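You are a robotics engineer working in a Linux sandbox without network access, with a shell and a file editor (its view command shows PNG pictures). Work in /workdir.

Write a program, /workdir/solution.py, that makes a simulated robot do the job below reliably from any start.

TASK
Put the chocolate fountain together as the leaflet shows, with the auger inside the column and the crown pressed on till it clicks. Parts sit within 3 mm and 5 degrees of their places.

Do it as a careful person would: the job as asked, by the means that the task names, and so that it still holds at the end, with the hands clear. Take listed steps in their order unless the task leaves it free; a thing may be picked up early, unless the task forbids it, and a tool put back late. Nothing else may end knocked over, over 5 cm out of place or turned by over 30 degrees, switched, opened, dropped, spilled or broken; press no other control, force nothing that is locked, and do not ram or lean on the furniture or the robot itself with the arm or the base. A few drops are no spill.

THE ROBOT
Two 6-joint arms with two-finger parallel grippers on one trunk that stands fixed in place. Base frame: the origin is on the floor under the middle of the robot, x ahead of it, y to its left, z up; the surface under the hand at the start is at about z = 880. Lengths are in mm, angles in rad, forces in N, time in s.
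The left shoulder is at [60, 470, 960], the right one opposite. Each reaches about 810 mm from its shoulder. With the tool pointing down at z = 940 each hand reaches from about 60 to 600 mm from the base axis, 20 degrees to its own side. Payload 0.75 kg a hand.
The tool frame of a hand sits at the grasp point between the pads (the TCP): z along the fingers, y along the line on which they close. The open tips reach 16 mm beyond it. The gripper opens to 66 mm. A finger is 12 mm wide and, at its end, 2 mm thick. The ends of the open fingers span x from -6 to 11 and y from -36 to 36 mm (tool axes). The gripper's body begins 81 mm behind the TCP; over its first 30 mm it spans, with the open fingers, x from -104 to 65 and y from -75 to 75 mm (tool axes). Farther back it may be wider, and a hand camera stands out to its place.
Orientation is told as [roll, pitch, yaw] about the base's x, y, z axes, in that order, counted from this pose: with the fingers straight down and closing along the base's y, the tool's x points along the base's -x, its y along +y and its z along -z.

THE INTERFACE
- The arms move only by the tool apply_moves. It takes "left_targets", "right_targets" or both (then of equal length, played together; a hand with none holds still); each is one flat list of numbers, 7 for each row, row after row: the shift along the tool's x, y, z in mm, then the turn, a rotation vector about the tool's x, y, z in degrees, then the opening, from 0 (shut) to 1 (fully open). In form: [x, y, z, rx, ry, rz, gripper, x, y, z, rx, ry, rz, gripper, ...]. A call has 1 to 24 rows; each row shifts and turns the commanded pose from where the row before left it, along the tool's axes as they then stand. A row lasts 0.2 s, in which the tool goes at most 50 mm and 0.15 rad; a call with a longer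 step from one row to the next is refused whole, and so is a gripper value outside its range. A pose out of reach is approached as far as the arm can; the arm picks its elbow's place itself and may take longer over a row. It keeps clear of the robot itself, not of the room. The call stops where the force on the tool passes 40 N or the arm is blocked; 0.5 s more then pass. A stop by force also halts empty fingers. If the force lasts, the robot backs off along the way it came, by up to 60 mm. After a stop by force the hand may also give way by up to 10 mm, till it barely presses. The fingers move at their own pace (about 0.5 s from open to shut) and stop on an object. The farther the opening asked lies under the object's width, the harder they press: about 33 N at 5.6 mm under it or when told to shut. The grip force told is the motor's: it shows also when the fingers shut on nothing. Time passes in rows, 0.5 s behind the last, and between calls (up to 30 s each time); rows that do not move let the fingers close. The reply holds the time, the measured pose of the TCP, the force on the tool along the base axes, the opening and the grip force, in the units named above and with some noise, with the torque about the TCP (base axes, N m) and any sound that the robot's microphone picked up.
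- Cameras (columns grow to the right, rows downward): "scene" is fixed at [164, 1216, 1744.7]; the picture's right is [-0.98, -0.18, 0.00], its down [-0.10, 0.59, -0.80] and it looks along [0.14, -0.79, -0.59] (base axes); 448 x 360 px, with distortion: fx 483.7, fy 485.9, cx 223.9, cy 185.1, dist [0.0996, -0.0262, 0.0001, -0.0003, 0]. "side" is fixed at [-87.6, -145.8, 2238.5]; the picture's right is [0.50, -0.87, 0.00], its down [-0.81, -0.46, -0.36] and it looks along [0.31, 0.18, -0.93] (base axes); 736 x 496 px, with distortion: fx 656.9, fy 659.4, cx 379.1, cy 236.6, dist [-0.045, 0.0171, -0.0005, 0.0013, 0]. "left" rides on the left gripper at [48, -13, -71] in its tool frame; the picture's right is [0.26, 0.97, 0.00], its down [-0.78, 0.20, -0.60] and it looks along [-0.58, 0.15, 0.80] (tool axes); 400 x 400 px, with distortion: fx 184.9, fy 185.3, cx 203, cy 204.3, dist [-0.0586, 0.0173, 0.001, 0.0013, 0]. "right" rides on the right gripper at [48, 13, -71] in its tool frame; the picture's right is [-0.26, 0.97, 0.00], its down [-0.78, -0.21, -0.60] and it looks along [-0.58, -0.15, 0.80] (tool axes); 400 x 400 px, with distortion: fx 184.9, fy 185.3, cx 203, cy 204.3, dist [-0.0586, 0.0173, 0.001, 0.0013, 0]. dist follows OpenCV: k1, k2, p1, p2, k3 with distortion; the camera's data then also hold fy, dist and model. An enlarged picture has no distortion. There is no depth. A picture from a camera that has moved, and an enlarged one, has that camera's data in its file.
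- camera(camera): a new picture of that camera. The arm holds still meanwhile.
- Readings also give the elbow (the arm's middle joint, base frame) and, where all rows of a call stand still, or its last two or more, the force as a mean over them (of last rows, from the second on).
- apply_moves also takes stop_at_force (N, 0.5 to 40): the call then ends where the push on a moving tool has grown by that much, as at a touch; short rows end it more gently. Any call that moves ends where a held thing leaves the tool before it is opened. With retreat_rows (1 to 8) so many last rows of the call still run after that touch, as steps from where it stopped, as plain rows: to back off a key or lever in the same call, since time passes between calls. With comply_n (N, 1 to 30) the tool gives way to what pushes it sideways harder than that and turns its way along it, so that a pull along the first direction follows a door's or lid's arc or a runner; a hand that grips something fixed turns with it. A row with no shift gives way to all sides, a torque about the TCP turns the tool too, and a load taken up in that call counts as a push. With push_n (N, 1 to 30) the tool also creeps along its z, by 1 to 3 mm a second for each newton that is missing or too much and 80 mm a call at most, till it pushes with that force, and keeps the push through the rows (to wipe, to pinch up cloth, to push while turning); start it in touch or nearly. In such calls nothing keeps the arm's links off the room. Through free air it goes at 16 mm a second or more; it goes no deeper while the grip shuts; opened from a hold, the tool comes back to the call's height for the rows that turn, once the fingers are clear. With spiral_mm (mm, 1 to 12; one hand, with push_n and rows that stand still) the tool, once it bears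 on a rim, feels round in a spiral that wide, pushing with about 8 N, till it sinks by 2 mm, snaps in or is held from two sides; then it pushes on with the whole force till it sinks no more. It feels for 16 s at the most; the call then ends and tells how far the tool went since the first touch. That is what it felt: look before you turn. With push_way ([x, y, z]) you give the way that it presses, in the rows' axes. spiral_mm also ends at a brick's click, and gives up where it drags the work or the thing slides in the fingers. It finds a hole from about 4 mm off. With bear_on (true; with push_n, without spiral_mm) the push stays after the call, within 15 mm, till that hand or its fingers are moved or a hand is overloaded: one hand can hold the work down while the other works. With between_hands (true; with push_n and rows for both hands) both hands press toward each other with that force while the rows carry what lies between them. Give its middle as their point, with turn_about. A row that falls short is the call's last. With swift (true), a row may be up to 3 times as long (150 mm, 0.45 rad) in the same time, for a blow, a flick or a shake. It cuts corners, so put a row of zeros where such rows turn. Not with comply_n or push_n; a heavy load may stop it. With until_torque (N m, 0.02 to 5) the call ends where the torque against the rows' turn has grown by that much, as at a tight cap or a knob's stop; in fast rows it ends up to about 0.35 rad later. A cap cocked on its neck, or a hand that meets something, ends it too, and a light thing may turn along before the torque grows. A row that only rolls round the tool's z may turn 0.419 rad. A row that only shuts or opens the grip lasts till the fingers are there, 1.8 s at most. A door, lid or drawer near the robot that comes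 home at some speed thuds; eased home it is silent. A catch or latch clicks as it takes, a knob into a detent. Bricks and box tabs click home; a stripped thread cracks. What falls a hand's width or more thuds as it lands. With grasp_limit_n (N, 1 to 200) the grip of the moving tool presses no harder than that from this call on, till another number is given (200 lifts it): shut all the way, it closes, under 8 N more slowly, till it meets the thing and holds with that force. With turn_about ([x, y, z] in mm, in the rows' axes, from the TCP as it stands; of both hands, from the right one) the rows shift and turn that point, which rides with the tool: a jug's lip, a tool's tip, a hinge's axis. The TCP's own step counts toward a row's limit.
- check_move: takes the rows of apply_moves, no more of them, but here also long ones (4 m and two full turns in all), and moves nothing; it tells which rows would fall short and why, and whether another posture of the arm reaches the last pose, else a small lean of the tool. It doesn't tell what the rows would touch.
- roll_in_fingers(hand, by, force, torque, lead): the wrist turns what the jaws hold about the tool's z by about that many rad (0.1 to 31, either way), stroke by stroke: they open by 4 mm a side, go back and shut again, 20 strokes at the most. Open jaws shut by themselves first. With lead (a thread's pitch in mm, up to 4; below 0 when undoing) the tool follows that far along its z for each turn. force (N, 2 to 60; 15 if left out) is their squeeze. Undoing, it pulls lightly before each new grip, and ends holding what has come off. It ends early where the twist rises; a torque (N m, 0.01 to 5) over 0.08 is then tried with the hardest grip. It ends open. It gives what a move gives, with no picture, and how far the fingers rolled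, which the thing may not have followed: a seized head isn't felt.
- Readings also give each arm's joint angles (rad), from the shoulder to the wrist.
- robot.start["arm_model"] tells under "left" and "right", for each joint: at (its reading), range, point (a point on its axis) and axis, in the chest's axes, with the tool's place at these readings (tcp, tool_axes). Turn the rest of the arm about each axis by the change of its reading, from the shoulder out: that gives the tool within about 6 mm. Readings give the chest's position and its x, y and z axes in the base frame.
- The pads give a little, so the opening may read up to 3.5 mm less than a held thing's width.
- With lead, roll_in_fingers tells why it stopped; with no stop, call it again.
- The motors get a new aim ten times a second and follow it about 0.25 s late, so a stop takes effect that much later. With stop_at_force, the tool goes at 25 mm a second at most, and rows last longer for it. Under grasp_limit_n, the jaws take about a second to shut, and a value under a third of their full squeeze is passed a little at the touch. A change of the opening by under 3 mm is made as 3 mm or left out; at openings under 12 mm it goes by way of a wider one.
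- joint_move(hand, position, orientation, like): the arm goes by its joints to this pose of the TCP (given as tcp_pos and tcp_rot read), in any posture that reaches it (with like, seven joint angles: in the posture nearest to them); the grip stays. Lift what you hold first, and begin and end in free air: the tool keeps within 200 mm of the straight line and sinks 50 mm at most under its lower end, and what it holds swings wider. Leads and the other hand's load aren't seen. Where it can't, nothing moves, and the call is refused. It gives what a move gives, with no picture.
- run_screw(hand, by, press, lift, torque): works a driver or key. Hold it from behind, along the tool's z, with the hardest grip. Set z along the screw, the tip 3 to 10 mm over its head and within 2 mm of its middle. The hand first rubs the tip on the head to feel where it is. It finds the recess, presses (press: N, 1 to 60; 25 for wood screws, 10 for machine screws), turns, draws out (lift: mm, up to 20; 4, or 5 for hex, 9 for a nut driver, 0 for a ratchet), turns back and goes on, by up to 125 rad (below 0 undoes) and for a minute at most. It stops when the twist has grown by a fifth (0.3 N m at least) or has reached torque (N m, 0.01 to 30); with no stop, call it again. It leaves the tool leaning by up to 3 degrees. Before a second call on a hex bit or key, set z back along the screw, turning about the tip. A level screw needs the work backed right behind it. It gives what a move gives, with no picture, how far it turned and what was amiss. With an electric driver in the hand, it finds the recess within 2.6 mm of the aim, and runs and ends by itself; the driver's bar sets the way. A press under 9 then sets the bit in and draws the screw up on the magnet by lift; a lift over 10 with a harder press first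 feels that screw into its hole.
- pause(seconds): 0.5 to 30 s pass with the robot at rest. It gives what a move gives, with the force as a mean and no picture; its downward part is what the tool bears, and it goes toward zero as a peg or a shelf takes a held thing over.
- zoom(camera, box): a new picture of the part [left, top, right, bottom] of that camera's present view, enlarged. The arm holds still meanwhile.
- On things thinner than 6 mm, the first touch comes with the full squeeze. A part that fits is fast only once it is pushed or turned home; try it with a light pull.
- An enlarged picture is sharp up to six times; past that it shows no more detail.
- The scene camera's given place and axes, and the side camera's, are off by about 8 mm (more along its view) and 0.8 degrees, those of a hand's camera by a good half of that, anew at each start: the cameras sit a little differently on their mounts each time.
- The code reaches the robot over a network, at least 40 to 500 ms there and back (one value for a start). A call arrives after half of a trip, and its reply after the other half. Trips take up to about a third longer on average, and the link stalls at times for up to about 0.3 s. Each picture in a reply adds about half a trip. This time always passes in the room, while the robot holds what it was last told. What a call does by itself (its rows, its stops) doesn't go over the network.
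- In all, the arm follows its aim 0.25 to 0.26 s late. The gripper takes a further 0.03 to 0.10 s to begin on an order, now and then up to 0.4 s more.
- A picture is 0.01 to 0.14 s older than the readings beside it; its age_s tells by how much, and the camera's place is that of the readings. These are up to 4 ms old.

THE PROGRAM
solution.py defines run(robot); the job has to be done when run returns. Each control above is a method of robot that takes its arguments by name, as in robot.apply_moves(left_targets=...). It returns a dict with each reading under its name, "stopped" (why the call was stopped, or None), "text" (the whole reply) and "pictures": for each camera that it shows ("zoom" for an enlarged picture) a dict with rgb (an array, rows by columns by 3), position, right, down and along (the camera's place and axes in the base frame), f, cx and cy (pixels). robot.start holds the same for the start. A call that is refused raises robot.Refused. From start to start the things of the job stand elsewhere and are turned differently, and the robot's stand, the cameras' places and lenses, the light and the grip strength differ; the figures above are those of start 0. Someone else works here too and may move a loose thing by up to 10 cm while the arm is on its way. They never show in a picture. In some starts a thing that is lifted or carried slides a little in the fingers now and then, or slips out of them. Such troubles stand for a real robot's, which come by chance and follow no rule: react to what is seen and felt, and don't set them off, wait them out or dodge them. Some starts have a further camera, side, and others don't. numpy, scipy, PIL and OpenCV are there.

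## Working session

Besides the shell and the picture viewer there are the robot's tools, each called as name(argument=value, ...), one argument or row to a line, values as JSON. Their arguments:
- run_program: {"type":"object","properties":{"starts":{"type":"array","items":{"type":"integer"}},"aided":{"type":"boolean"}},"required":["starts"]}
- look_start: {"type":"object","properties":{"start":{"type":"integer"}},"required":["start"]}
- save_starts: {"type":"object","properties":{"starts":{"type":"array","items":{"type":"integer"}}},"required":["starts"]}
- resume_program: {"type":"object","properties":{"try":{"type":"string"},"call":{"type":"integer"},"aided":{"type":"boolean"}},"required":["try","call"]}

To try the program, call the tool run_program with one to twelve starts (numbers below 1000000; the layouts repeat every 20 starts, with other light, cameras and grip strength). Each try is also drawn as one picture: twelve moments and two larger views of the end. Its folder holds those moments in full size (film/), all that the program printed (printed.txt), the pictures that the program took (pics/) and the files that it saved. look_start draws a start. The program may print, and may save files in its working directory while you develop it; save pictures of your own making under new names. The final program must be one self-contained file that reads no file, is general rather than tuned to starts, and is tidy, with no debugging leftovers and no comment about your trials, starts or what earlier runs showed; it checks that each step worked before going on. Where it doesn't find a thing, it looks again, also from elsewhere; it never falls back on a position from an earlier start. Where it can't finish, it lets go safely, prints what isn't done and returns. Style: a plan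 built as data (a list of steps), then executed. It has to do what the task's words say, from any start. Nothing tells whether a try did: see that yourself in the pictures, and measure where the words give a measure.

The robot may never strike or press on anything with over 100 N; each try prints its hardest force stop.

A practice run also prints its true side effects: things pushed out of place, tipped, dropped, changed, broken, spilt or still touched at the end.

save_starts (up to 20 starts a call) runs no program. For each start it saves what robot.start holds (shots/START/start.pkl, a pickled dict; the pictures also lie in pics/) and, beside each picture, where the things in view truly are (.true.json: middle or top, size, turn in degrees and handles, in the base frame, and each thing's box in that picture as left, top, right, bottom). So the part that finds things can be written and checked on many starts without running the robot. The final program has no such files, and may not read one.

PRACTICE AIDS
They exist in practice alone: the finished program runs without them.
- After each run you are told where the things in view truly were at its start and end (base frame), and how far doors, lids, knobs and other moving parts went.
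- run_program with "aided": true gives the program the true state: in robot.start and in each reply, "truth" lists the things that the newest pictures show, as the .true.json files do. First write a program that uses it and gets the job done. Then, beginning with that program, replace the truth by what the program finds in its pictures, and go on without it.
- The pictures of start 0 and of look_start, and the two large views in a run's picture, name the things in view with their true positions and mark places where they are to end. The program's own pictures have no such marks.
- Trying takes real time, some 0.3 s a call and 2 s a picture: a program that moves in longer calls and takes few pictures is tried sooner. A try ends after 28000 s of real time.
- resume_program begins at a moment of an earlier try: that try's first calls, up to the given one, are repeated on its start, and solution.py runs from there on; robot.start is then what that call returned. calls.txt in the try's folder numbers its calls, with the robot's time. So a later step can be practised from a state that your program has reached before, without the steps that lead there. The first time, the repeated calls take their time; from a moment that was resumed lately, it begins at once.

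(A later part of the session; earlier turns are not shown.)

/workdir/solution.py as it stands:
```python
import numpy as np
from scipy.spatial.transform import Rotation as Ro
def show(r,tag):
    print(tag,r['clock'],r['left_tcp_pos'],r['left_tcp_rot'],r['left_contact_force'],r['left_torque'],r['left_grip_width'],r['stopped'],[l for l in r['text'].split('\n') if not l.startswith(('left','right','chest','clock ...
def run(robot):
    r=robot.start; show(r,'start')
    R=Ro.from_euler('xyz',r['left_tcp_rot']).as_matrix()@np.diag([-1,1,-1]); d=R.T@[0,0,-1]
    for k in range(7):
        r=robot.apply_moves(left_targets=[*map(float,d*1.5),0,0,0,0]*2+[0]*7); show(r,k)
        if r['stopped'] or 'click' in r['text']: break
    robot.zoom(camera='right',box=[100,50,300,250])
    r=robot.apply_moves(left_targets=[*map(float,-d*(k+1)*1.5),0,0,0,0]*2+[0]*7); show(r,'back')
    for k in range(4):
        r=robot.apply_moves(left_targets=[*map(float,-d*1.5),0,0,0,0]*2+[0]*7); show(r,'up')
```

```bash
cd /workdir/dev; ls -la . src; cat build.sh; wc -l src/*
```

```text
.:
total 34692
drwxr-xr-x 3 agent agent     4096 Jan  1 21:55 .
drwxr-xr-x 8 agent agent     4096 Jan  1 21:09 ..
-rwxr-xr-x 1 agent agent      228 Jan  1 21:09 build.sh
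-rw-r--r-- 1 agent agent      826 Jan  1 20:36 e1.py
-rw-r--r-- 1 agent agent     2863 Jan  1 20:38 e2.py
-rw-r--r-- 1 agent agent     2046 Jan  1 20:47 e3.py
-rw-r--r-- 1 agent agent      285 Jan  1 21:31 ed.py
-rw-r--r-- 1 agent agent      674 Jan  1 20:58 f1.py
-rw-r--r-- 1 agent agent 17546995 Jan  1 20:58 f2.pkl
-rw-r--r-- 1 agent agent     1880 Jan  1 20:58 f2.py
-rw-r--r-- 1 agent agent      674 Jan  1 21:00 f3.pkl
-rw-r--r-- 1 agent agent     2984 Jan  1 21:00 f3.py
-rw-r--r-- 1 agent agent      995 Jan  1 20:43 g_aug.py
-rw-r--r-- 1 agent agent      966 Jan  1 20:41 g_base.py
-rw-r--r-- 1 agent agent      859 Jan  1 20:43 g_col.py
-rw-r--r-- 1 agent agent     2497 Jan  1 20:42 g_rest.py
-rw-r--r-- 1 agent agent     6712 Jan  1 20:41 geo.py
-rw-r--r-- 1 agent agent  3042695 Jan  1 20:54 k0.png
-rw-r--r-- 1 agent agent     1796 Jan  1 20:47 k1.py
-rw-r--r-- 1 agent agent   475208 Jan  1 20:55 k2.pkl
-rw-r--r-- 1 agent agent     1448 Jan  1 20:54 k2.py
-rw-r--r-- 1 agent agent  3218554 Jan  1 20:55 k3.png
-rw-r--r-- 1 agent agent     2543 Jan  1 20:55 k3.py
-rw-r--r-- 1 agent agent  3079663 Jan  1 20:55 k9.png
-rw-r--r-- 1 agent agent     3750 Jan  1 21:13 lib.py
-rw-r--r-- 1 agent agent  1083237 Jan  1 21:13 m.png
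-rw-r--r-- 1 agent agent  1033569 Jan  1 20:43 m2.png
-rw-r--r-- 1 agent agent      800 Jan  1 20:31 mont.py
-rw-r--r-- 1 agent agent  2888704 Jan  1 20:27 scene0.png
-rw-r--r-- 1 agent agent  2970693 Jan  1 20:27 scene1.png
drwxr-xr-x 2 agent agent     4096 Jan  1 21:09 src
-rw-r--r-- 1 agent agent     2307 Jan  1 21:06 t1.py
-rw-r--r-- 1 agent agent      912 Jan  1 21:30 t10.py
-rw-r--r-- 1 agent agent      679 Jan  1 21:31 t11.py
-rw-r--r-- 1 agent agent     1839 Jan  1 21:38 t12.py
-rw-r--r-- 1 agent agent      359 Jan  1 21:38 t13.py
-rw-r--r-- 1 agent agent      288 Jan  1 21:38 t14.py
-rw-r--r-- 1 agent agent     1353 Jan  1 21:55 t15.py
-rw-r--r-- 1 agent agent      631 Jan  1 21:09 t2.py
-rw-r--r-- 1 agent agent     1559 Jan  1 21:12 t3.py
-rw-r--r-- 1 agent agent     1087 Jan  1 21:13 t4.py
-rw-r--r-- 1 agent agent      747 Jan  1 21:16 t5.py
-rw-r--r-- 1 agent agent     1403 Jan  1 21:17 t6.py
-rw-r--r-- 1 agent agent      647 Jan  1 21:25 t7.py
-rw-r--r-- 1 agent agent      848 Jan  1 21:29 t8.py
-rw-r--r-- 1 agent agent      624 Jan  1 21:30 t9.py
-rw-r--r-- 1 agent agent     1329 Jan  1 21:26 x_play.py
-rw-r--r-- 1 agent agent     4454 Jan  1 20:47 xlib.py

src:
total 88
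drwxr-xr-x 2 agent agent  4096 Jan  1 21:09 .
drwxr-xr-x 3 agent agent  4096 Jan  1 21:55 ..
-rw-r--r-- 1 agent agent  3085 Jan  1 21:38 a_geometry.py
-rw-r--r-- 1 agent agent  7181 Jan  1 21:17 b_shapes.py
-rw-r--r-- 1 agent agent  7395 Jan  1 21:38 c_vision.py
-rw-r--r-- 1 agent agent  5824 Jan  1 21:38 d_arm.py
-rw-r--r-- 1 agent agent  4638 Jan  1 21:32 e_world.py
-rw-r--r-- 1 agent agent  4697 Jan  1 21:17 f_space.py
-rw-r--r-- 1 agent agent 13592 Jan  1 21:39 g_cell.py
-rw-r--r-- 1 agent agent 10486 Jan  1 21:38 h_job.py
-rw-r--r-- 1 agent agent  4637 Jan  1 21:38 z_dbg.py
#!/bin/bash
cd /workdir/dev/src
if [ "$1" = final ]; then cat [a-h]_*.py > /workdir/solution.py; else cat [a-h]_*.py z_dbg.py $1 > /workdir/solution.py; fi
python -m py_compile /workdir/solution.py && wc -l /workdir/solution.py
  102 src/a_geometry.py
  123 src/b_shapes.py
  128 src/c_vision.py
  102 src/d_arm.py
  101 src/e_world.py
   88 src/f_space.py
  247 src/g_cell.py
  224 src/h_job.py
   73 src/z_dbg.py
 1188 total
```

```bash
cd /workdir/dev; cat src/a_*.py src/b_*.py src/c_*.py
```

```text
"""Puts the chocolate fountain together with both arms.

The hand cameras match edge models of the parts. One Kalman filter keeps the poses of the parts together with the
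errors of the arms and cameras, so every picture also calibrates the robot. Lengths are in mm, angles in rad.
"""
import heapq
import itertools
from collections import namedtuple

import cv2
import numpy as np
from numpy.linalg import inv, norm, solve

DEG = np.pi / 180
UP = np.array([0., 0., 1.])
DICE = np.random.default_rng(0)


class Trouble(Exception):
    """A step did not go as it should."""


# ---------------------------------------------------------------------------------------------------------- geometry

def pose(R=np.eye(3), p=(0, 0, 0)):
    T = np.zeros(np.broadcast_shapes(np.shape(R)[:-2], np.shape(p)[:-1]) + (4, 4))
    T[..., :3, :3], T[..., :3, 3], T[..., 3, 3] = R, p, 1
    return T


def shift(x=0., y=0., z=0.):
    return pose(p=(x, y, z))


def spin(axis, angle):
    """Rotations about one coordinate axis."""
    i, j = (axis + 1) % 3, (axis + 2) % 3
    R = np.zeros(np.shape(angle) + (3, 3))
    R[..., axis, axis] = 1
    R[..., i, i] = R[..., j, j] = np.cos(angle)
    R[..., j, i], R[..., i, j] = np.sin(angle), -np.sin(angle)
    return R


def turn(vector):
    return cv2.Rodrigues(np.array(vector, float))[0]


def nudge(d):
    """The motion made of the rotation vector d[:3] and the shift d[3:]."""
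    return pose(turn(d[:3]), d[3:])


def gap(A, B):
    """The nudge, in the axes of A, that leads from A to B."""
    D = inv(A) @ B
    return np.r_[cv2.Rodrigues(D[:3, :3].copy())[0].ravel(), D[:3, 3]]


def adjoint(T):
    R, (x, y, z) = T[:3, :3], T[:3, 3]
    A = np.zeros((6, 6))
    A[:3, :3] = A[3:, 3:] = R
    A[3:, :3] = np.array([[0, -z, y], [z, 0, -x], [-y, x, 0]]) @ R
    return A


def carry(T, points):
    return points @ np.swapaxes(T[..., :3, :3], -1, -2) + T[..., None, :3, 3]


def heading(yaw, dip):
    """Tool axes for fingers that point along a bearing, dip below the level, and close on a level line."""
    return spin(2, yaw) @ spin(1, np.pi / 2 + np.asarray(dip))


def righted(T, axis):
    """The pose T, turned the shortest way so that its z lies along the axis."""
    normal = np.cross(T[:3, 2], axis)
    angle = np.arctan2(norm(normal), T[:3, 2] @ axis)
    return pose(turn(normal * angle / max(norm(normal), 1e-9)) @ T[:3, :3], T[:3, 3])


def lean(A, B=np.eye(4)):
    return np.arccos(np.clip(A[:3, 2] @ B[:3, 2], -1, 1))


def between(A, B, pace, ease=False):
    """Poses on the straight way from A to B, at most pace mm or pace / 250 rad apart."""
    d = gap(A, B)
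    count = int(max(norm(d[3:]), 250 * norm(d[:3])) / pace * (1.5 if ease else 1)) + 1
    shares = np.arange(1, count + 1) / count
    if ease:
        shares = shares ** 2 * (3 - 2 * shares)
    return A @ np.array([nudge(d * share) for share in shares])


def spread(tilt, twist, side, height):
    """Standard deviations of a pose; tilt and twist are given in degrees."""
    return np.array([tilt * DEG, tilt * DEG, twist * DEG, side, side, height])


# ------------------------------------------------------------------------------------------------------------ shapes

class Round:
    """A turned part. Its profile lists (radius, height, edges): 'o' marks a ring that shows as an edge, '|' a side
    up to the next point that shows in outline. Its bulk lists upright cylinders (radius, bottom, top) that hold it."""

    def __init__(self, profile, bulk):
        self.profile = np.array([point[:2] for point in profile], float)
        self.bulk = np.array(bulk, float)
        self.radius, self.height = self.profile.max(0)
        self.middle = UP * self.height / 2
        self.sides = [i for i, point in enumerate(profile) if '|' in point[2]]
        self.curves = [self.coil(r, z, 0, 1, int(14 + .8 * r)) for r, z, edges in profile if 'o' in edges]
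        self.hull = np.vstack([self.coil(r, z, 0, 1, 10)[0] for r, *ends in bulk for z in ends])

    @staticmethod
    def coil(radius, start, pitch, turns, count):
        t = (np.arange(count) + .5) / count * turns
        c, s = np.cos(2 * np.pi * t), np.sin(2 * np.pi * t)
        return (np.column_stack([radius * c, radius * s, start + pitch * t]),
                np.column_stack([-s, c, np.full(count, pitch / (2 * np.pi * radius))]))

    def outline(self, eye):
        """Points and directions of the edges that are seen from the eye."""
        curves = list(self.curves)
        for i in self.sides:
            (r0, z0), (r1, z1) = self.profile[i:i + 2]
            slope, count = (r1 - r0) / (z1 - z0), int(3 + abs(z1 - z0) / 2.5)
            grazing = (r0 + slope * (eye[2] - z0)) / max(np.hypot(*eye[:2]), 1e-6)
            z = z0 + (z1 - z0) * (np.arange(count) + 1) / (count + 1)
            for side in (1, -1) if abs(grazing) < .95 else ():
                angle = np.arctan2(eye[1], eye[0]) + side * np.arccos(grazing)
                out = np.array([np.cos(angle), np.sin(angle), 0])
                curves.append((np.outer(r0 + slope * (z - z0), out) + np.outer(z, UP),
                               np.tile(slope * out + UP, (count, 1))))
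        points, ways = (np.vstack(part) for part in zip(*curves))
        seen = ~self.hides(points, eye)
        return points[seen], ways[seen]

    def hides(self, points, eye):
        """Which of the points lie behind this part: where their rays cut one of its cones."""
        (r0, z0), (r1, z1) = self.profile[:-1].T, self.profile[1:].T + [[0], [1e-3]]
        length = norm(eye - points, axis=1)[:, None]
        (x, y, z), (u, v, w) = points.T[..., None], ((eye - points) / length).T[..., None]
        slope = (r1 - r0) / (z1 - z0)
        r = r0 + slope * (z - z0)
        a, b = u * u + v * v - (slope * w) ** 2, x * u + y * v - r * slope * w
        root = np.sqrt(np.maximum(b * b - a * (x * x + y * y - r * r), 0))
        t = (np.array([root, -root]) - b) / np.where(a == 0, 1e-12, a)
        share = (z + t * w - z0) / (z1 - z0)
        return ((t > .3) & (t < length) & (share > 0) & (share < 1) & (root > .3)).any((0, 2))


class Screw(Round):
    """A turned core with a flight round it."""

    def __init__(self, profile, bulk, radius, start, pitch, turns, thickness):
        super().__init__(profile, bulk)
        self.radius, self.flight = radius, (start, pitch, turns)
        self.curves += [self.coil(radius, start + side * thickness / 2, pitch, turns, 170) for side in (1, -1)]

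    def hides(self, points, eye):
        start, pitch, turns = self.flight
        ray = eye - points
        a, b = (ray[:, :2] ** 2).sum(1), (ray[:, :2] * points[:, :2]).sum(1)
        c = (points[:, :2] ** 2).sum(1) - self.radius ** 2
        root = np.sqrt(np.maximum(b * b - a * c, 0))
        near, far = (points + ray * np.maximum((side * root - b) / a, 0)[:, None] for side in (-1, 1))
        first, last = near[:, 0] + 1j * near[:, 1], far[:, 0] + 1j * far[:, 1]
        rounds = np.angle(first) / (2 * np.pi) + np.array([0 * a, np.angle(last * first.conj()) / (2 * np.pi)])
        sheet = np.floor((np.array([near[:, 2], far[:, 2]]) - start) / pitch - rounds)
        along = sheet.max(0) + rounds.mean(0)
        return super().hides(points, eye) | (sheet[0] != sheet[1]) & (along > 0) & (along < turns)


class Fingers:
    """The two fingers at one opening, in the tool's frame."""
    EDGES = (((8.4, 2.9, 14), (13.5, 13.3, -10), 22), ((6.5, 0, 15.8), (.3, 0, 15.8), 10),
             ((-2.7, .3, 12.5), (-21.8, 5.7, -40.5), 28))
    BLOCKS = ([(8.3, 0, 15.8), (8.3, 2.1, 15.8), (-1.5, 0, 15.8), (19, 25, -36), (19, 5, -36), (-20, 25, -36),
               (-30, 7, -62), (20, 7, -62)],
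              [(x, y, z) for x, z in ((20, -38), (31, -50), (33, -60), (-30, -62), (-20, -38)) for y in (7, 52)])
    middle, radius = np.zeros(3), 33.

    def __init__(self, opening):
        def both(points):
            return [(np.array(points) + [0, opening / 2, 0]) * [1, side, 1] for side in (1, -1)]
        lines = [line for a, b, count in self.EDGES for line in both(np.linspace(a, b, count))]
        self.edges = np.vstack(lines), np.vstack([np.gradient(line, axis=0) for line in lines])
        self.blocks = [block for corners in self.BLOCKS for block in both(corners)]
        self.hull = self.edges[0]

    def outline(self, eye):
        return self.edges


def tier(rim, height, bore, shoulder):
    collar = bore + 3.2
    dome = [(rim + (collar - rim) * out, shoulder * up, '') for out, up in ((.1, .27), (.3, .6), (.6, .87))]
    return Round([(rim, .3, 'o'), *dome, (collar, shoulder, 'o|'), (collar, height - 1, 'o'), (collar - 1, height, 'o'),
                  (bore, height, 'o'), (bore, shoulder - 2.4, 'o'), (rim - 2, 0, '')],
                 [(rim, 0, .6 * shoulder), (.7 * rim + .3 * collar, 0, shoulder), (collar, 0, height)])


SHAPES = {
    'base': Round([(0, 0, ''), (80, 0, 'o'), (80, 8, 'o'), (78.5, 8, '|'), (78.5, 63.4, ''), (79.4, 63.4, 'o|'),
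                   (79.4, 70, ''), (77.4, 72, 'o'), (20, 72, 'o|'), (20, 91, 'o'), (17, 94, 'o'), (4, 94, 'o|'),
                   (4, 110, 'o'), (2, 112, 'o'), (0, 112, '')], [(80, 0, 72), (20, 72, 112)]),
    'basin': Round([(20.6, .3, 'o'), (78.6, 0, ''), (91.5, 35, 'o'), (89.5, 36, 'o'), (76.6, 3, 'o'), (24.5, 3, 'o|'),
                    (24.5, 18.7, 'o'), (23, 21, 'o'), (20.6, 21, 'o'), (20.6, .3, '')], [(91.5, 0, 36)]),
    'auger': Screw([(0, 0, ''), (9, 0, 'o|'), (9, 18.8, 'o|'), (5, 27, '|'), (5, 146, '|'), (2, 152, 'o'),
                    (0, 152, '')], [(13, 0, 152)], 12.75, 28, 16.29, 6.88, 1.4),
    'column': Round([(25.1, 0, ''), (29, 0, 'o|'), (27.3, 51.5, 'o'), (23.7, 52, 'o|'), (23.7, 92.5, 'o'),
                     (20.5, 93, 'o|'), (20.5, 130.5, 'o'), (17.3, 131, 'o|'), (17.3, 170.6, 'o'), (15.9, 172, 'o'),
                     (14.5, 172, 'o'), (14.5, 50, ''), (25.1, 0, '')], [(29, 0, 52), (24, 52, 131), (17.5, 131, 172)]),
    'large tier': tier(66, 36, 24.3, 21),
    'medium tier': tier(53, 34, 21.1, 19),
    'small tier': tier(41, 32, 17.9, 17),
    'crown': Round([(18, 0, ''), (21.3, 0, 'o|'), (21.3, 15, ''), (28, 20, 'o|'), (28, 28, 'o'), (26, 28, 'o'),
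                    (14.5, 16, 'o'), (14.5, 12.5, 'o'), (18, 12.5, ''), (18, 0, '')], [(28, 0, 28)]),
}


# ------------------------------------------------------------------------------------------------------------ vision

Match = namedtuple('Match', 'support count pose weight pull')


class View:
    """One picture without distortion. All poses here are in the camera's frame: right, down, along."""

    def __init__(self, picture):
        self.image = cv2.GaussianBlur(picture['rgb'].astype(np.float32), (0, 0), .7)
        self.f, self.centre = picture['f'], np.array([picture['cx'], picture['cy']])
        self.size = np.array(self.image.shape[1::-1])
        self.covered = np.zeros(self.image.shape[:2], np.uint8)
        self.bodies, self.balls = [], np.zeros((0, 4))
        self.grain = None

    def project(self, points):
        return self.f * points[..., :2] / np.maximum(points[..., 2:], 3) + self.centre

    def cover(self, blocks):
        for corners in blocks:
            outline = cv2.convexHull(np.int32(self.project(corners)))
            cv2.fillConvexPoly(self.covered, outline, 1)
            cv2.polylines(self.covered, [outline], True, 1, int(6 + self.f / 60))

    def shows(self, pixels):
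        at = np.clip(np.int32(pixels), 0, self.size - 1)
        return ((pixels > 3) & (pixels < self.size - 4)).all(-1) & (self.covered[at[..., 1], at[..., 0]] == 0)

    def slopes(self, T, points):
        """How the pixels of the points move with a nudge of T."""
        seen = carry(T, points)
        rays = self.f / seen[:, 2, None, None] * (T[:2, :3] - (seen[:, :2] / seen[:, 2:])[..., None] * T[2, :3])
        return np.concatenate([np.cross(points[:, None], rays), rays], 2)

    def expect(self, shape, T):
        """Pixels, normals and slopes of the shape's edges, as far as no other thing stands before them."""
        points, ways = shape.outline(inv(T)[:3, 3])
        seen = carry(T, points)
        along = np.clip(seen @ self.balls[:, :3].T / (seen ** 2).sum(1)[:, None], 0, 1)
        miss = norm(along[..., None] * seen[:, None] - self.balls[:, :3], axis=2)
        clear = (seen[:, 2] > 15) & (miss > self.balls[:, 3]).all(1)
        for other, back in self.bodies:
            clear &= ~other.hides(carry(back, seen), back[:3, 3])
        slopes = self.slopes(T, points[clear])
        ways = np.einsum('nij,nj->ni', slopes[..., 3:], ways[clear])
        normals = ways[:, ::-1] * [-1, 1] / (norm(ways, axis=1)[:, None] + 1e-9)
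        return self.project(seen[clear]), normals, np.einsum('ni,nij->nj', normals, slopes)

    def edges(self, pixels, normals, reach):
        """How far along each normal the likeliest edge lies, and whether there is one."""
        steps = np.arange(-reach - 1, reach + 1.1, .5)
        taps = normals[:, ::-1] * [-1, 1] * np.linspace(-3, 3, 4)[:, None, None]
        grid = (pixels + taps)[:, :, None] + steps[:, None] * normals[:, None]
        lines = cv2.remap(self.image, np.float32(grid.reshape(-1, len(steps), 2)), None, cv2.INTER_LINEAR,
                          borderMode=cv2.BORDER_REPLICATE).reshape(4, -1, len(steps), 3).mean(0)
        rise = norm(lines[:, 2:] - lines[:, :-2], axis=2)
        before, here, after, steps = rise[:, :-2], rise[:, 1:-1], rise[:, 2:], steps[2:-2]
        merit = np.sqrt(np.minimum(here, 40)) * np.exp(-(steps / reach) ** 2)
        merit *= (here > before) & (here >= after) & (here > 2.5)
        best = np.arange(len(merit)), merit.argmax(1)
        bend = np.minimum(before - 2 * here + after, -1e-6)[best]
        return steps[best[1]] + np.clip(.25 * (before - after)[best] / bend, -.5, .5), merit[best] > 0

    def refine(self, shape, T, prior, S, reaches=(5, 3, 2, 2)):
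        """Pulls the pose T onto the edges, held by the prior pose with its covariance S."""
        firmness = inv(S)
        for reach in reaches:
            pixels, normals, slopes = self.expect(shape, T)
            shown = self.shows(pixels)
            if shown.sum() < 20:
                return None
            slopes = slopes[shown]
            offsets, found = self.edges(pixels[shown], normals[shown], reach)
            back, left = gap(T, prior), offsets
            for scale in (reach, reach / 2, reach / 4, reach / 4):
                weighted = slopes.T * (found / (1 + (left / scale) ** 2)) / 2
                weight = weighted @ slopes
                step = solve(weight + firmness, weighted @ offsets + firmness @ back)
                left = offsets - slopes @ step
            T = T @ nudge(step)
        return Match(np.mean(found * np.exp(-(left / .8) ** 2)), len(left), T, weight, weighted @ left)

    def sweep(self, shape, T, S, reach, stride=2):
        """Slides the outline over the picture; gives the best agreement of edge directions and the pose there."""
        if self.grain is None:
            slope = cv2.Sobel(self.image, -1, 1, 0) / 8 + 1j * cv2.Sobel(self.image, -1, 0, 1) / 8
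            square = (slope * slope).sum(2)
            real, imag, power = (cv2.GaussianBlur(a, (0, 0), 1.3)
                                 for a in (square.real, square.imag, (abs(slope) ** 2).sum(2)))
            self.grain = np.pad((real + 1j * imag) / (power + 6) * (self.covered == 0), 1).astype(np.complex64)
        pixels, normals, _ = self.expect(shape, T)
        if len(pixels) < 20:
            return 0, T
        few = slice(None, None, len(pixels) // 130 + 1)
        steps = np.arange(-int(reach), int(reach) + 1, stride)
        columns, rows = (np.clip(np.int32(pixels[few, i, None] + steps + 1.5), 0, self.size[i] + 1) for i in (0, 1))
        grain = self.grain[rows[:, :, None], columns[:, None]]
        wanted = np.complex64((normals[few] @ [1, -1j]) ** 2)
        shown = np.count_nonzero(grain, axis=0)
        score = np.tensordot(wanted, grain, 1).real / np.sqrt(np.maximum(shown, 15) * max(shown.max(), len(wanted) / 2))
        row, column = np.unravel_index(score.argmax(), score.shape)
        slopes = self.slopes(T, shape.middle[None])[0]
        return score.max(), T @ nudge(S @ slopes.T @ solve(slopes @ S @ slopes.T, steps[[column, row]]))

    def match(self, shape, prior, S):
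        """The pose near the prior that fits the edges best. The vaguer the prior, the more guesses are tried."""
        def merit(m):
            d = gap(prior, m.pose)
            return m.support - .003 * d @ solve(S, d)
        centre, edges = self.slopes(prior, shape.middle[None])[0], self.expect(shape, prior)[2]
        moving = centre @ S @ centre.T
        steady = S - S @ centre.T @ solve(moving, centre @ S)
        blur = np.sqrt(abs(np.linalg.eigvals(steady @ edges.T @ edges / (len(edges) + 1))))
        draws, reach = int(min(np.prod(1 + np.minimum(blur, 8)), 70)), min(3 * np.sqrt(moving.max()) + 2, 90)
        best = self.refine(shape, prior, prior, S)
        for width in (1, .5, .3)[:1 + (draws > 3) + (draws > 20)]:
            around = prior if width == 1 or not best else best.pose
            offsets = width * DICE.multivariate_normal(np.zeros(6), steady, 1 + int(draws * width), check_valid='ignore')
            offsets[0] = 0
            swept = [self.sweep(shape, around @ nudge(d), S, reach, 2 + (reach > 50)) for d in offsets]
            swept.sort(key=lambda result: -result[0])
            found = [best] + [self.refine(shape, T, prior, S) for _, T in swept[:2 + len(swept) // 12]]
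            best = max(filter(None, found), key=merit, default=None)
            reach = min(reach, 10)
        return best
```

```bash
cd /workdir/dev; cat src/d_*.py src/e_*.py src/f_*.py
```

```text
# -------------------------------------------------------------------------------------------------------------- arms

class Arm:
    """Kinematics and motion of one arm. Joints: waist, shoulder, elbow, forearm roll, wrist, hand roll."""
    UPPER, CRANK, FORE, HAND = 305.94, .1974, 300., 200.
    LOW, HIGH = np.array([-2.4, -1.6, .5, -2.2, .18, -2.8]), np.array([2.4, 1.15, 2.9, 2.2, 2.08, 2.8])
    # The joints' lag: friction without load, and the growth of friction and of sag with each N m.
    FRICTION, DRAG, GIVE = np.array([[4.5, 1, .5, 1.2, 1.5, 1.5], [0, 1.7, 1.9, 0, 0, 0], [0, 1.5, 2, 0, 8, 0]]) / 1000

    def __init__(self, robot, name):
        self.robot, self.name, self.eye = robot, name, name + ' camera'
        self.side = 1 if name == 'left' else -1
        self.shoulder = np.add(robot.start['chest position'], robot.start['arm_model'][name]['point'][1])
        self.bias, self.grip, self.mount = np.zeros((2, 6)), 1., None
        self.read(robot.start)
        self.aim = self.slack(self.q).mean(0)

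    def read(self, reply):
        self.reply, self.opening = reply, reply[self.name + '_grip_width']
        roll, pitch, yaw = reply[self.name + '_tcp_rot']
        self.q = self.angles(pose(spin(2, yaw) @ spin(1, pitch) @ spin(0, roll) @ spin(1, np.pi),
                                  reply[self.name + '_tcp_pos']))

    def chain(self, q):
        """The tool's pose, and each joint's axis and place."""
        waist = spin(2, q[..., 0])
        fore = waist @ spin(1, q[..., 1] + q[..., 2]) @ spin(2, q[..., 3])
        hand = fore @ spin(1, q[..., 4]) @ spin(2, q[..., 5])
        elbow = self.shoulder + self.UPPER * (waist @ spin(1, q[..., 1] + self.CRANK))[..., 2]
        wrist = elbow + self.FORE * fore[..., 2]
        axes = [waist[..., 2], waist[..., 1], waist[..., 1], fore[..., 2], fore[..., 1], hand[..., 2]]
        places = [self.shoulder + 0 * elbow] * 2 + [elbow] + [wrist] * 3
        return pose(hand, wrist + self.HAND * hand[..., 2]), np.stack(axes, -2), np.stack(places, -2)

    def angles(self, T):
        """The joint angles for tool poses, with the elbow up."""
        wrist = T[..., :3, 3] - self.HAND * T[..., :3, 2] - self.shoulder
        waist, span = np.arctan2(wrist[..., 1], wrist[..., 0]), norm(wrist, axis=-1)
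        bend = np.arccos(np.clip((span ** 2 - self.UPPER ** 2 - self.FORE ** 2) / (2 * self.UPPER * self.FORE), -1, 1))
        upper = np.arccos(wrist[..., 2] / span) - np.arctan2(np.sin(bend), self.UPPER / self.FORE + np.cos(bend))
        M = spin(1, -upper - bend) @ spin(2, -waist) @ T[..., :3, :3]
        return np.stack([waist, upper - self.CRANK, bend + self.CRANK, np.arctan2(M[..., 1, 2], M[..., 0, 2]),
                         np.arccos(np.clip(M[..., 2, 2], -1, 1)), np.arctan2(M[..., 2, 1], -M[..., 2, 0])], -1)

    def leeway(self, T):
        """How far the joints stay inside their useful ranges at these poses; below 0 they are outside."""
        q, wrist = self.angles(T), T[..., :2, 3] - self.HAND * T[..., :2, 2] - self.shoulder[:2]
        return np.minimum(np.minimum(q - self.LOW, self.HIGH - q).min(-1), norm(wrist, axis=-1) / 130 - 1)

    def bearing(self, point):
        return np.arctan2(point[1] - self.shoulder[1], point[0] - self.shoulder[0])

    def weights(self, q):
        """Rough torques of the arm's own weight on its joints, in N m."""
        T, axes, places = self.chain(q)
        torques = np.zeros(6)
        for joints, newtons, point in ((2, 8, places[1:3].mean(0)), (3, 7, places[2:4].mean(0)),
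                                       (6, 9, T[:3, 3] - 110 * T[:3, 2])):
            torques[:joints] += newtons / 1000 * (np.cross(UP, point - places) * axes).sum(1)[:joints]
        return torques

    def play(self, rows, **options):
        for first in range(0, len(rows), 24):
            targets = [float(value) for row in rows[first:first + 24] for value in (*row, self.grip)]
            try:
                self.read(self.robot.apply_moves(**{self.name + '_targets': targets}, **options))
            except self.robot.Refused as why:
                raise Trouble(f'the {self.name} arm refused a move: {why}')
            if self.reply['stopped']:
                self.aim = self.slack(self.q).mean(0)
                raise Trouble(f'the {self.name} arm stopped: {self.reply["stopped"]}')

    def slack(self, q):
        """The lowest and the highest aims at which friction holds the joints at these angles."""
        weights = self.weights(q)
        return q + self.bias - self.GIVE * weights + np.outer([-1, 1], self.FRICTION + self.DRAG * abs(weights))

    def follow(self, path, extra=0, free=True):
        """Runs through these joint angles, each joint's aim at that end of its slack toward which it moves.
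        In free air, what is left over at the end corrects that end, and after a long way the other one too."""
        start = at = self.q
        low, high = self.slack(at)
        side = np.clip((self.aim - low) / np.maximum(high - low, 1e-4), 0, 1)
        last, rows = self.chain(self.aim)[0], []
        for q in path:
            moves = abs(q - at) > (high - low) / 30
            at, side = np.where(moves, q, at), np.where(moves, q > at, side)
            self.aim = (self.slack(at) * [1 - side, side]).sum(0) + extra
            for T in between(last, self.chain(self.aim)[0], 35):
                d, last = gap(last, T), T
                rows.append([*d[3:], *d[:3] / DEG])
        self.play(rows + [np.zeros(6)])
        if free:
            way = min(norm(at - start), .25)
            own = np.array([.5, .5, .5, .1, .1, .1]) - way / 4
            self.bias += (at - self.q) * (.2 + 1.2 * way + own * np.array([1 - side, side]) + (own < .2) * .25)

    def open_to(self, grip):
        self.grip = grip
        self.play([np.zeros(6)] * 3)


# -------------------------------------------------------------------------------------------------------- estimation

class World:
    """A tree of frames with a Kalman filter over their errors. A frame hangs on an arm, another frame or nothing."""
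    JOINT_ERRORS = np.array([1.5, .8, .7, 2.8, 2., 3.5, .08, .08, .2]) * DEG
    WOBBLE = spread(.12, .15, .6, .6)
    FLOOR = spread(.2, .5, .15, .15)

    def __init__(self, arms):
        self.x, self.P = np.zeros(0), np.zeros((0, 0))
        self.slot, self.parent, self.rest = {}, {}, {}
        self.put('counter', None, shift(z=880), spread(.02, .001, .01, 3))
        for arm in arms:
            self.put(arm, None, None, self.JOINT_ERRORS)
            self.put(arm.name, arm, np.eye(4), self.WOBBLE)

    def put(self, name, parent, rest, doubt):
        """Sets a frame anew and forgets what was known of it."""
        if name not in self.slot:
            self.slot[name] = slice(len(self.x), len(self.x) + len(doubt))
            self.x, self.P = np.pad(self.x, (0, len(doubt))), np.pad(self.P, (0, len(doubt)))
        at = self.slot[name]
        self.x[at] = self.P[at] = self.P[:, at] = 0
        self.parent[name], self.rest[name] = parent, rest
        self.loosen(name, doubt)

    def loosen(self, name, doubt):
        self.P[self.slot[name], self.slot[name]] += np.diag(np.square(doubt))

    def forget(self, name):
        self.parent.pop(name, None)

    def knows(self, name):
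        return name in self.parent

    def moved(self, arm, angle):
        """The part of the hand's error that the joints don't explain fades into a new one as the arm moves."""
        at, kept = self.slot[arm.name], np.exp(-angle / .5)
        self.x[at] *= kept
        self.P[at] *= kept
        self.P[:, at] *= kept
        self.loosen(arm.name, self.WOBBLE * np.sqrt(1 - kept ** 2))

    @staticmethod
    def bending(arm, q):
        """The matrix that turns an arm's errors (offsets, and give under weight) into joint angles."""
        return np.hstack([np.eye(6), np.diag(arm.weights(q))[:, [1, 2, 4]]])

    def frame(self, name):
        """A frame's pose, and how it moves (as a twist in the base frame) with the errors."""
        J = np.zeros((6, len(self.x)))
        if name is None:
            return np.eye(4), J
        at = self.slot[name]
        if isinstance(name, Arm):
            bending = self.bending(name, name.q)
            T, axes, places = name.chain(name.q + bending @ self.x[at])
            J[:, at] = np.hstack([axes, np.cross(places, axes)]).T @ bending
            return T, J
        T, J = self.frame(self.parent[name])
        T = T @ self.rest[name] @ nudge(self.x[at])
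        J[:, at] += adjoint(T)
        return T, J

    def __getitem__(self, name):
        return self.frame(name)[0]

    def relative(self, origin, name):
        """The pose of one frame in another, and how it is nudged by the errors."""
        (A, a), (B, b) = self.frame(origin), self.frame(name)
        return inv(A) @ B, adjoint(inv(B)) @ (b - a)

    def hand_over(self, name, parent, doubt, twist=0.):
        """Hangs a frame on another parent, where it is but for a twist about its axis."""
        T, L = self.relative(parent, name)
        F = np.eye(len(self.x))
        F[self.slot[name]] = adjoint(pose(spin(2, -twist))) @ L
        self.x[self.slot[name]], self.P = 0, F @ self.P @ F.T
        self.parent[name], self.rest[name] = parent, T @ pose(spin(2, twist))
        self.loosen(name, doubt)

    def motor_angles(self, arm, T):
        """The joint readings at which the hand truly has these poses."""
        q = arm.angles(T @ inv(nudge(self.x[self.slot[arm.name]])))
        return np.array([true - self.bending(arm, true) @ self.x[self.slot[arm]] for true in q])

    def fuse(self, eye, name, match):
        """Takes in a match, trusting it no further than the models allow, least of all along the line of sight."""
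        if name in SHAPES:
            self.hand_over(name, self.parent[name], np.zeros(6), gap(self.relative(eye, name)[0], match.pose)[2])
        depth = np.r_[0, 0, 0, inv(match.pose)[:3, 3]] * .005
        soften = inv(np.eye(6) + match.weight @ (np.diag(self.FLOOR ** 2) + np.outer(depth, depth)))
        weight, pull, before = soften @ match.weight, soften @ match.pull, self.x
        for _ in range(3):
            T, L = self.relative(eye, name)
            gain = self.P @ L.T @ inv(np.eye(6) + weight @ L @ self.P @ L.T)
            self.x = before + gain @ (pull - weight @ (gap(match.pose, T) + L @ (before - self.x)))
        P = self.P - gain @ weight @ L @ self.P
        self.P = (P + P.T) / 2


# -------------------------------------------------------------------------------------------------------- free space

FINGER_BALLS = np.array([(3.4, 4, 10, 6), (2.5, 7, -3, 10), (1, 12, -24, 16), (0, 22, -52, 28)])
HAND_BALLS = np.array([(0, -52, -97, 27), (0, -18, -97, 27), (0, 18, -97, 27), (0, 52, -97, 27), (54, 0, -80, 16),
                       (54, 13, -80, 16), (54, -13, -80, 16), (34, 0, -102, 22), (-87, 0, -115, 34),
                       (-48, 0, -118, 27), (0, 0, -135, 36), (0, 0, -170, 36), (0, 0, -205, 40)])
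# Fixed things behind the fountain's place, as boxes from its foot: the leaning leaflet in three steps, and the shelf.
KEEP_OUT = np.array([((88, -480, 0), (300, -52, 90)), ((153, -480, 90), (300, -52, 180)),
                     ((218, -480, 180), (300, -52, 270)), ((262, -700, 0), (600, 160, 900))])
TRAYS = np.array([((-190, -440, 0), (100, -90, 12)), ((-190, 110, 0), (100, 440, 22))])


def balls(arm, T, opening):
    """Balls (x, y, z, radius) that cover the arm at these tool poses; those of the fingers come first."""
    fingers = FINGER_BALLS + [0, opening / 2, 0, 0]
    local = np.vstack([fingers, fingers * [1, -1, 1, 1], HAND_BALLS])
    places = arm.chain(arm.angles(T))[2]
    links = [places[..., i, :] + share * (places[..., i + 1, :] - places[..., i, :])
             for i, shares in ((1, (.4, .6, .8, 1)), (2, (.17, .34, .5, .67, .84))) for share in shares]
    centres = np.concatenate([carry(T, local[:, :3]), np.stack(links, -2)], -2)
    radii = np.r_[local[:, 3], [45] * 4, [36] * 5]
    return np.concatenate([centres, np.broadcast_to(radii[:, None], centres.shape[:-1] + (1,))], -1)


def solids(centres, half_x=0, half_y=0, radius=0, half_z=0, rounding=0):
    """Upright boxes, cylinders and balls in one form: a box, widened by a level radius, then rounded all over."""
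    sizes = np.broadcast_arrays(centres[..., 0], half_x, half_y, radius, half_z, rounding)[1:]
    return np.concatenate([centres, np.stack(sizes, -1)], -1)


def ball_solids(cover):
    return solids(cover[..., :3], rounding=cover[..., 3])


def box_solids(boxes):
    half = (boxes[:, 1] - boxes[:, 0]) / 2
    return solids(boxes.mean(1), half[:, 0], half[:, 1], half_z=half[:, 2])


def part_solids(shape, T):
    radius, bottom, top = shape.bulk.T
    return solids(carry(T, np.outer((bottom + top) / 2, UP)), radius=radius, half_z=(top - bottom) / 2)


def distance(moving, standing):
    """The least distance of the moving solids, for each of their places, from the standing ones."""
    apart, both = abs(moving[..., None, :3] - standing[:, :3]), moving[..., None, 3:] + standing[:, 3:]
    level = norm(np.maximum(apart[..., :2] - both[..., :2], 0), axis=-1) - both[..., 2]
    rise = apart[..., 2] - both[..., 3]
    gaps = np.hypot(np.maximum(level, 0), np.maximum(rise, 0)) + np.minimum(np.maximum(level, rise), 0) - both[..., 4]
    return gaps.min((-1, -2), initial=1000)


def route(arm, start, goal, clearance):
    """Corners of a short way from start to goal that stays within reach and keeps clear of things."""
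    rng = np.random.default_rng(1)
    ends = np.array([start, goal])
    room, leeway = clearance(ends), min(0, arm.leeway(ends).min() - .03)

    def passable(A, B):
        way = between(A, B, 12)
        needed = np.minimum((room + .2 * norm(way[:, None, :3, 3] - ends[:, :3, 3], axis=2)).min(1) - 2, 25)
        return (arm.leeway(way) > leeway).all() and (clearance(way) > needed).all()

    stops = [start, goal]
    for share in np.r_[np.zeros(15), np.ones(15), rng.random(70)]:
        T = start @ nudge(share * gap(start, goal))
        inward = (arm.shoulder - T[:3, 3]) * [1, 1, 0] * rng.random() ** 2 * .6
        place = T[:3, 3] + inward + UP * rng.uniform(-30, 240) + rng.normal(0, 50 * np.sin(np.pi * share), 3)
        swing = rng.random() ** 2 * (arm.bearing(place) - np.arctan2(T[1, 2], T[0, 2]))
        stops.append(pose(spin(2, swing) @ T[:3, :3], place))
    stops = np.array(stops)
    stops = stops[(arm.leeway(stops) > 0) & (clearance(stops) > 20) | (np.arange(len(stops)) < 2)]
    lengths = norm(stops[:, None, :3, 3] - stops[:, :3, 3], axis=2) + 40
    queue, done = [(0, 0, [0])], set()
    while queue:
        _, length, way = heapq.heappop(queue)
        if way[-1] in done or len(way) > 1 and not passable(stops[way[-2]], stops[way[-1]]):
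            continue
        if way[-1] == 1:
            return stops[way[1:]]
        done.add(way[-1])
        for stop in set(range(len(stops))) - done:
            further = length + lengths[way[-1], stop]
            heapq.heappush(queue, (further + lengths[stop, 1], further, way + [stop]))
    raise Trouble(f'the {arm.name} arm has no clear way')
```

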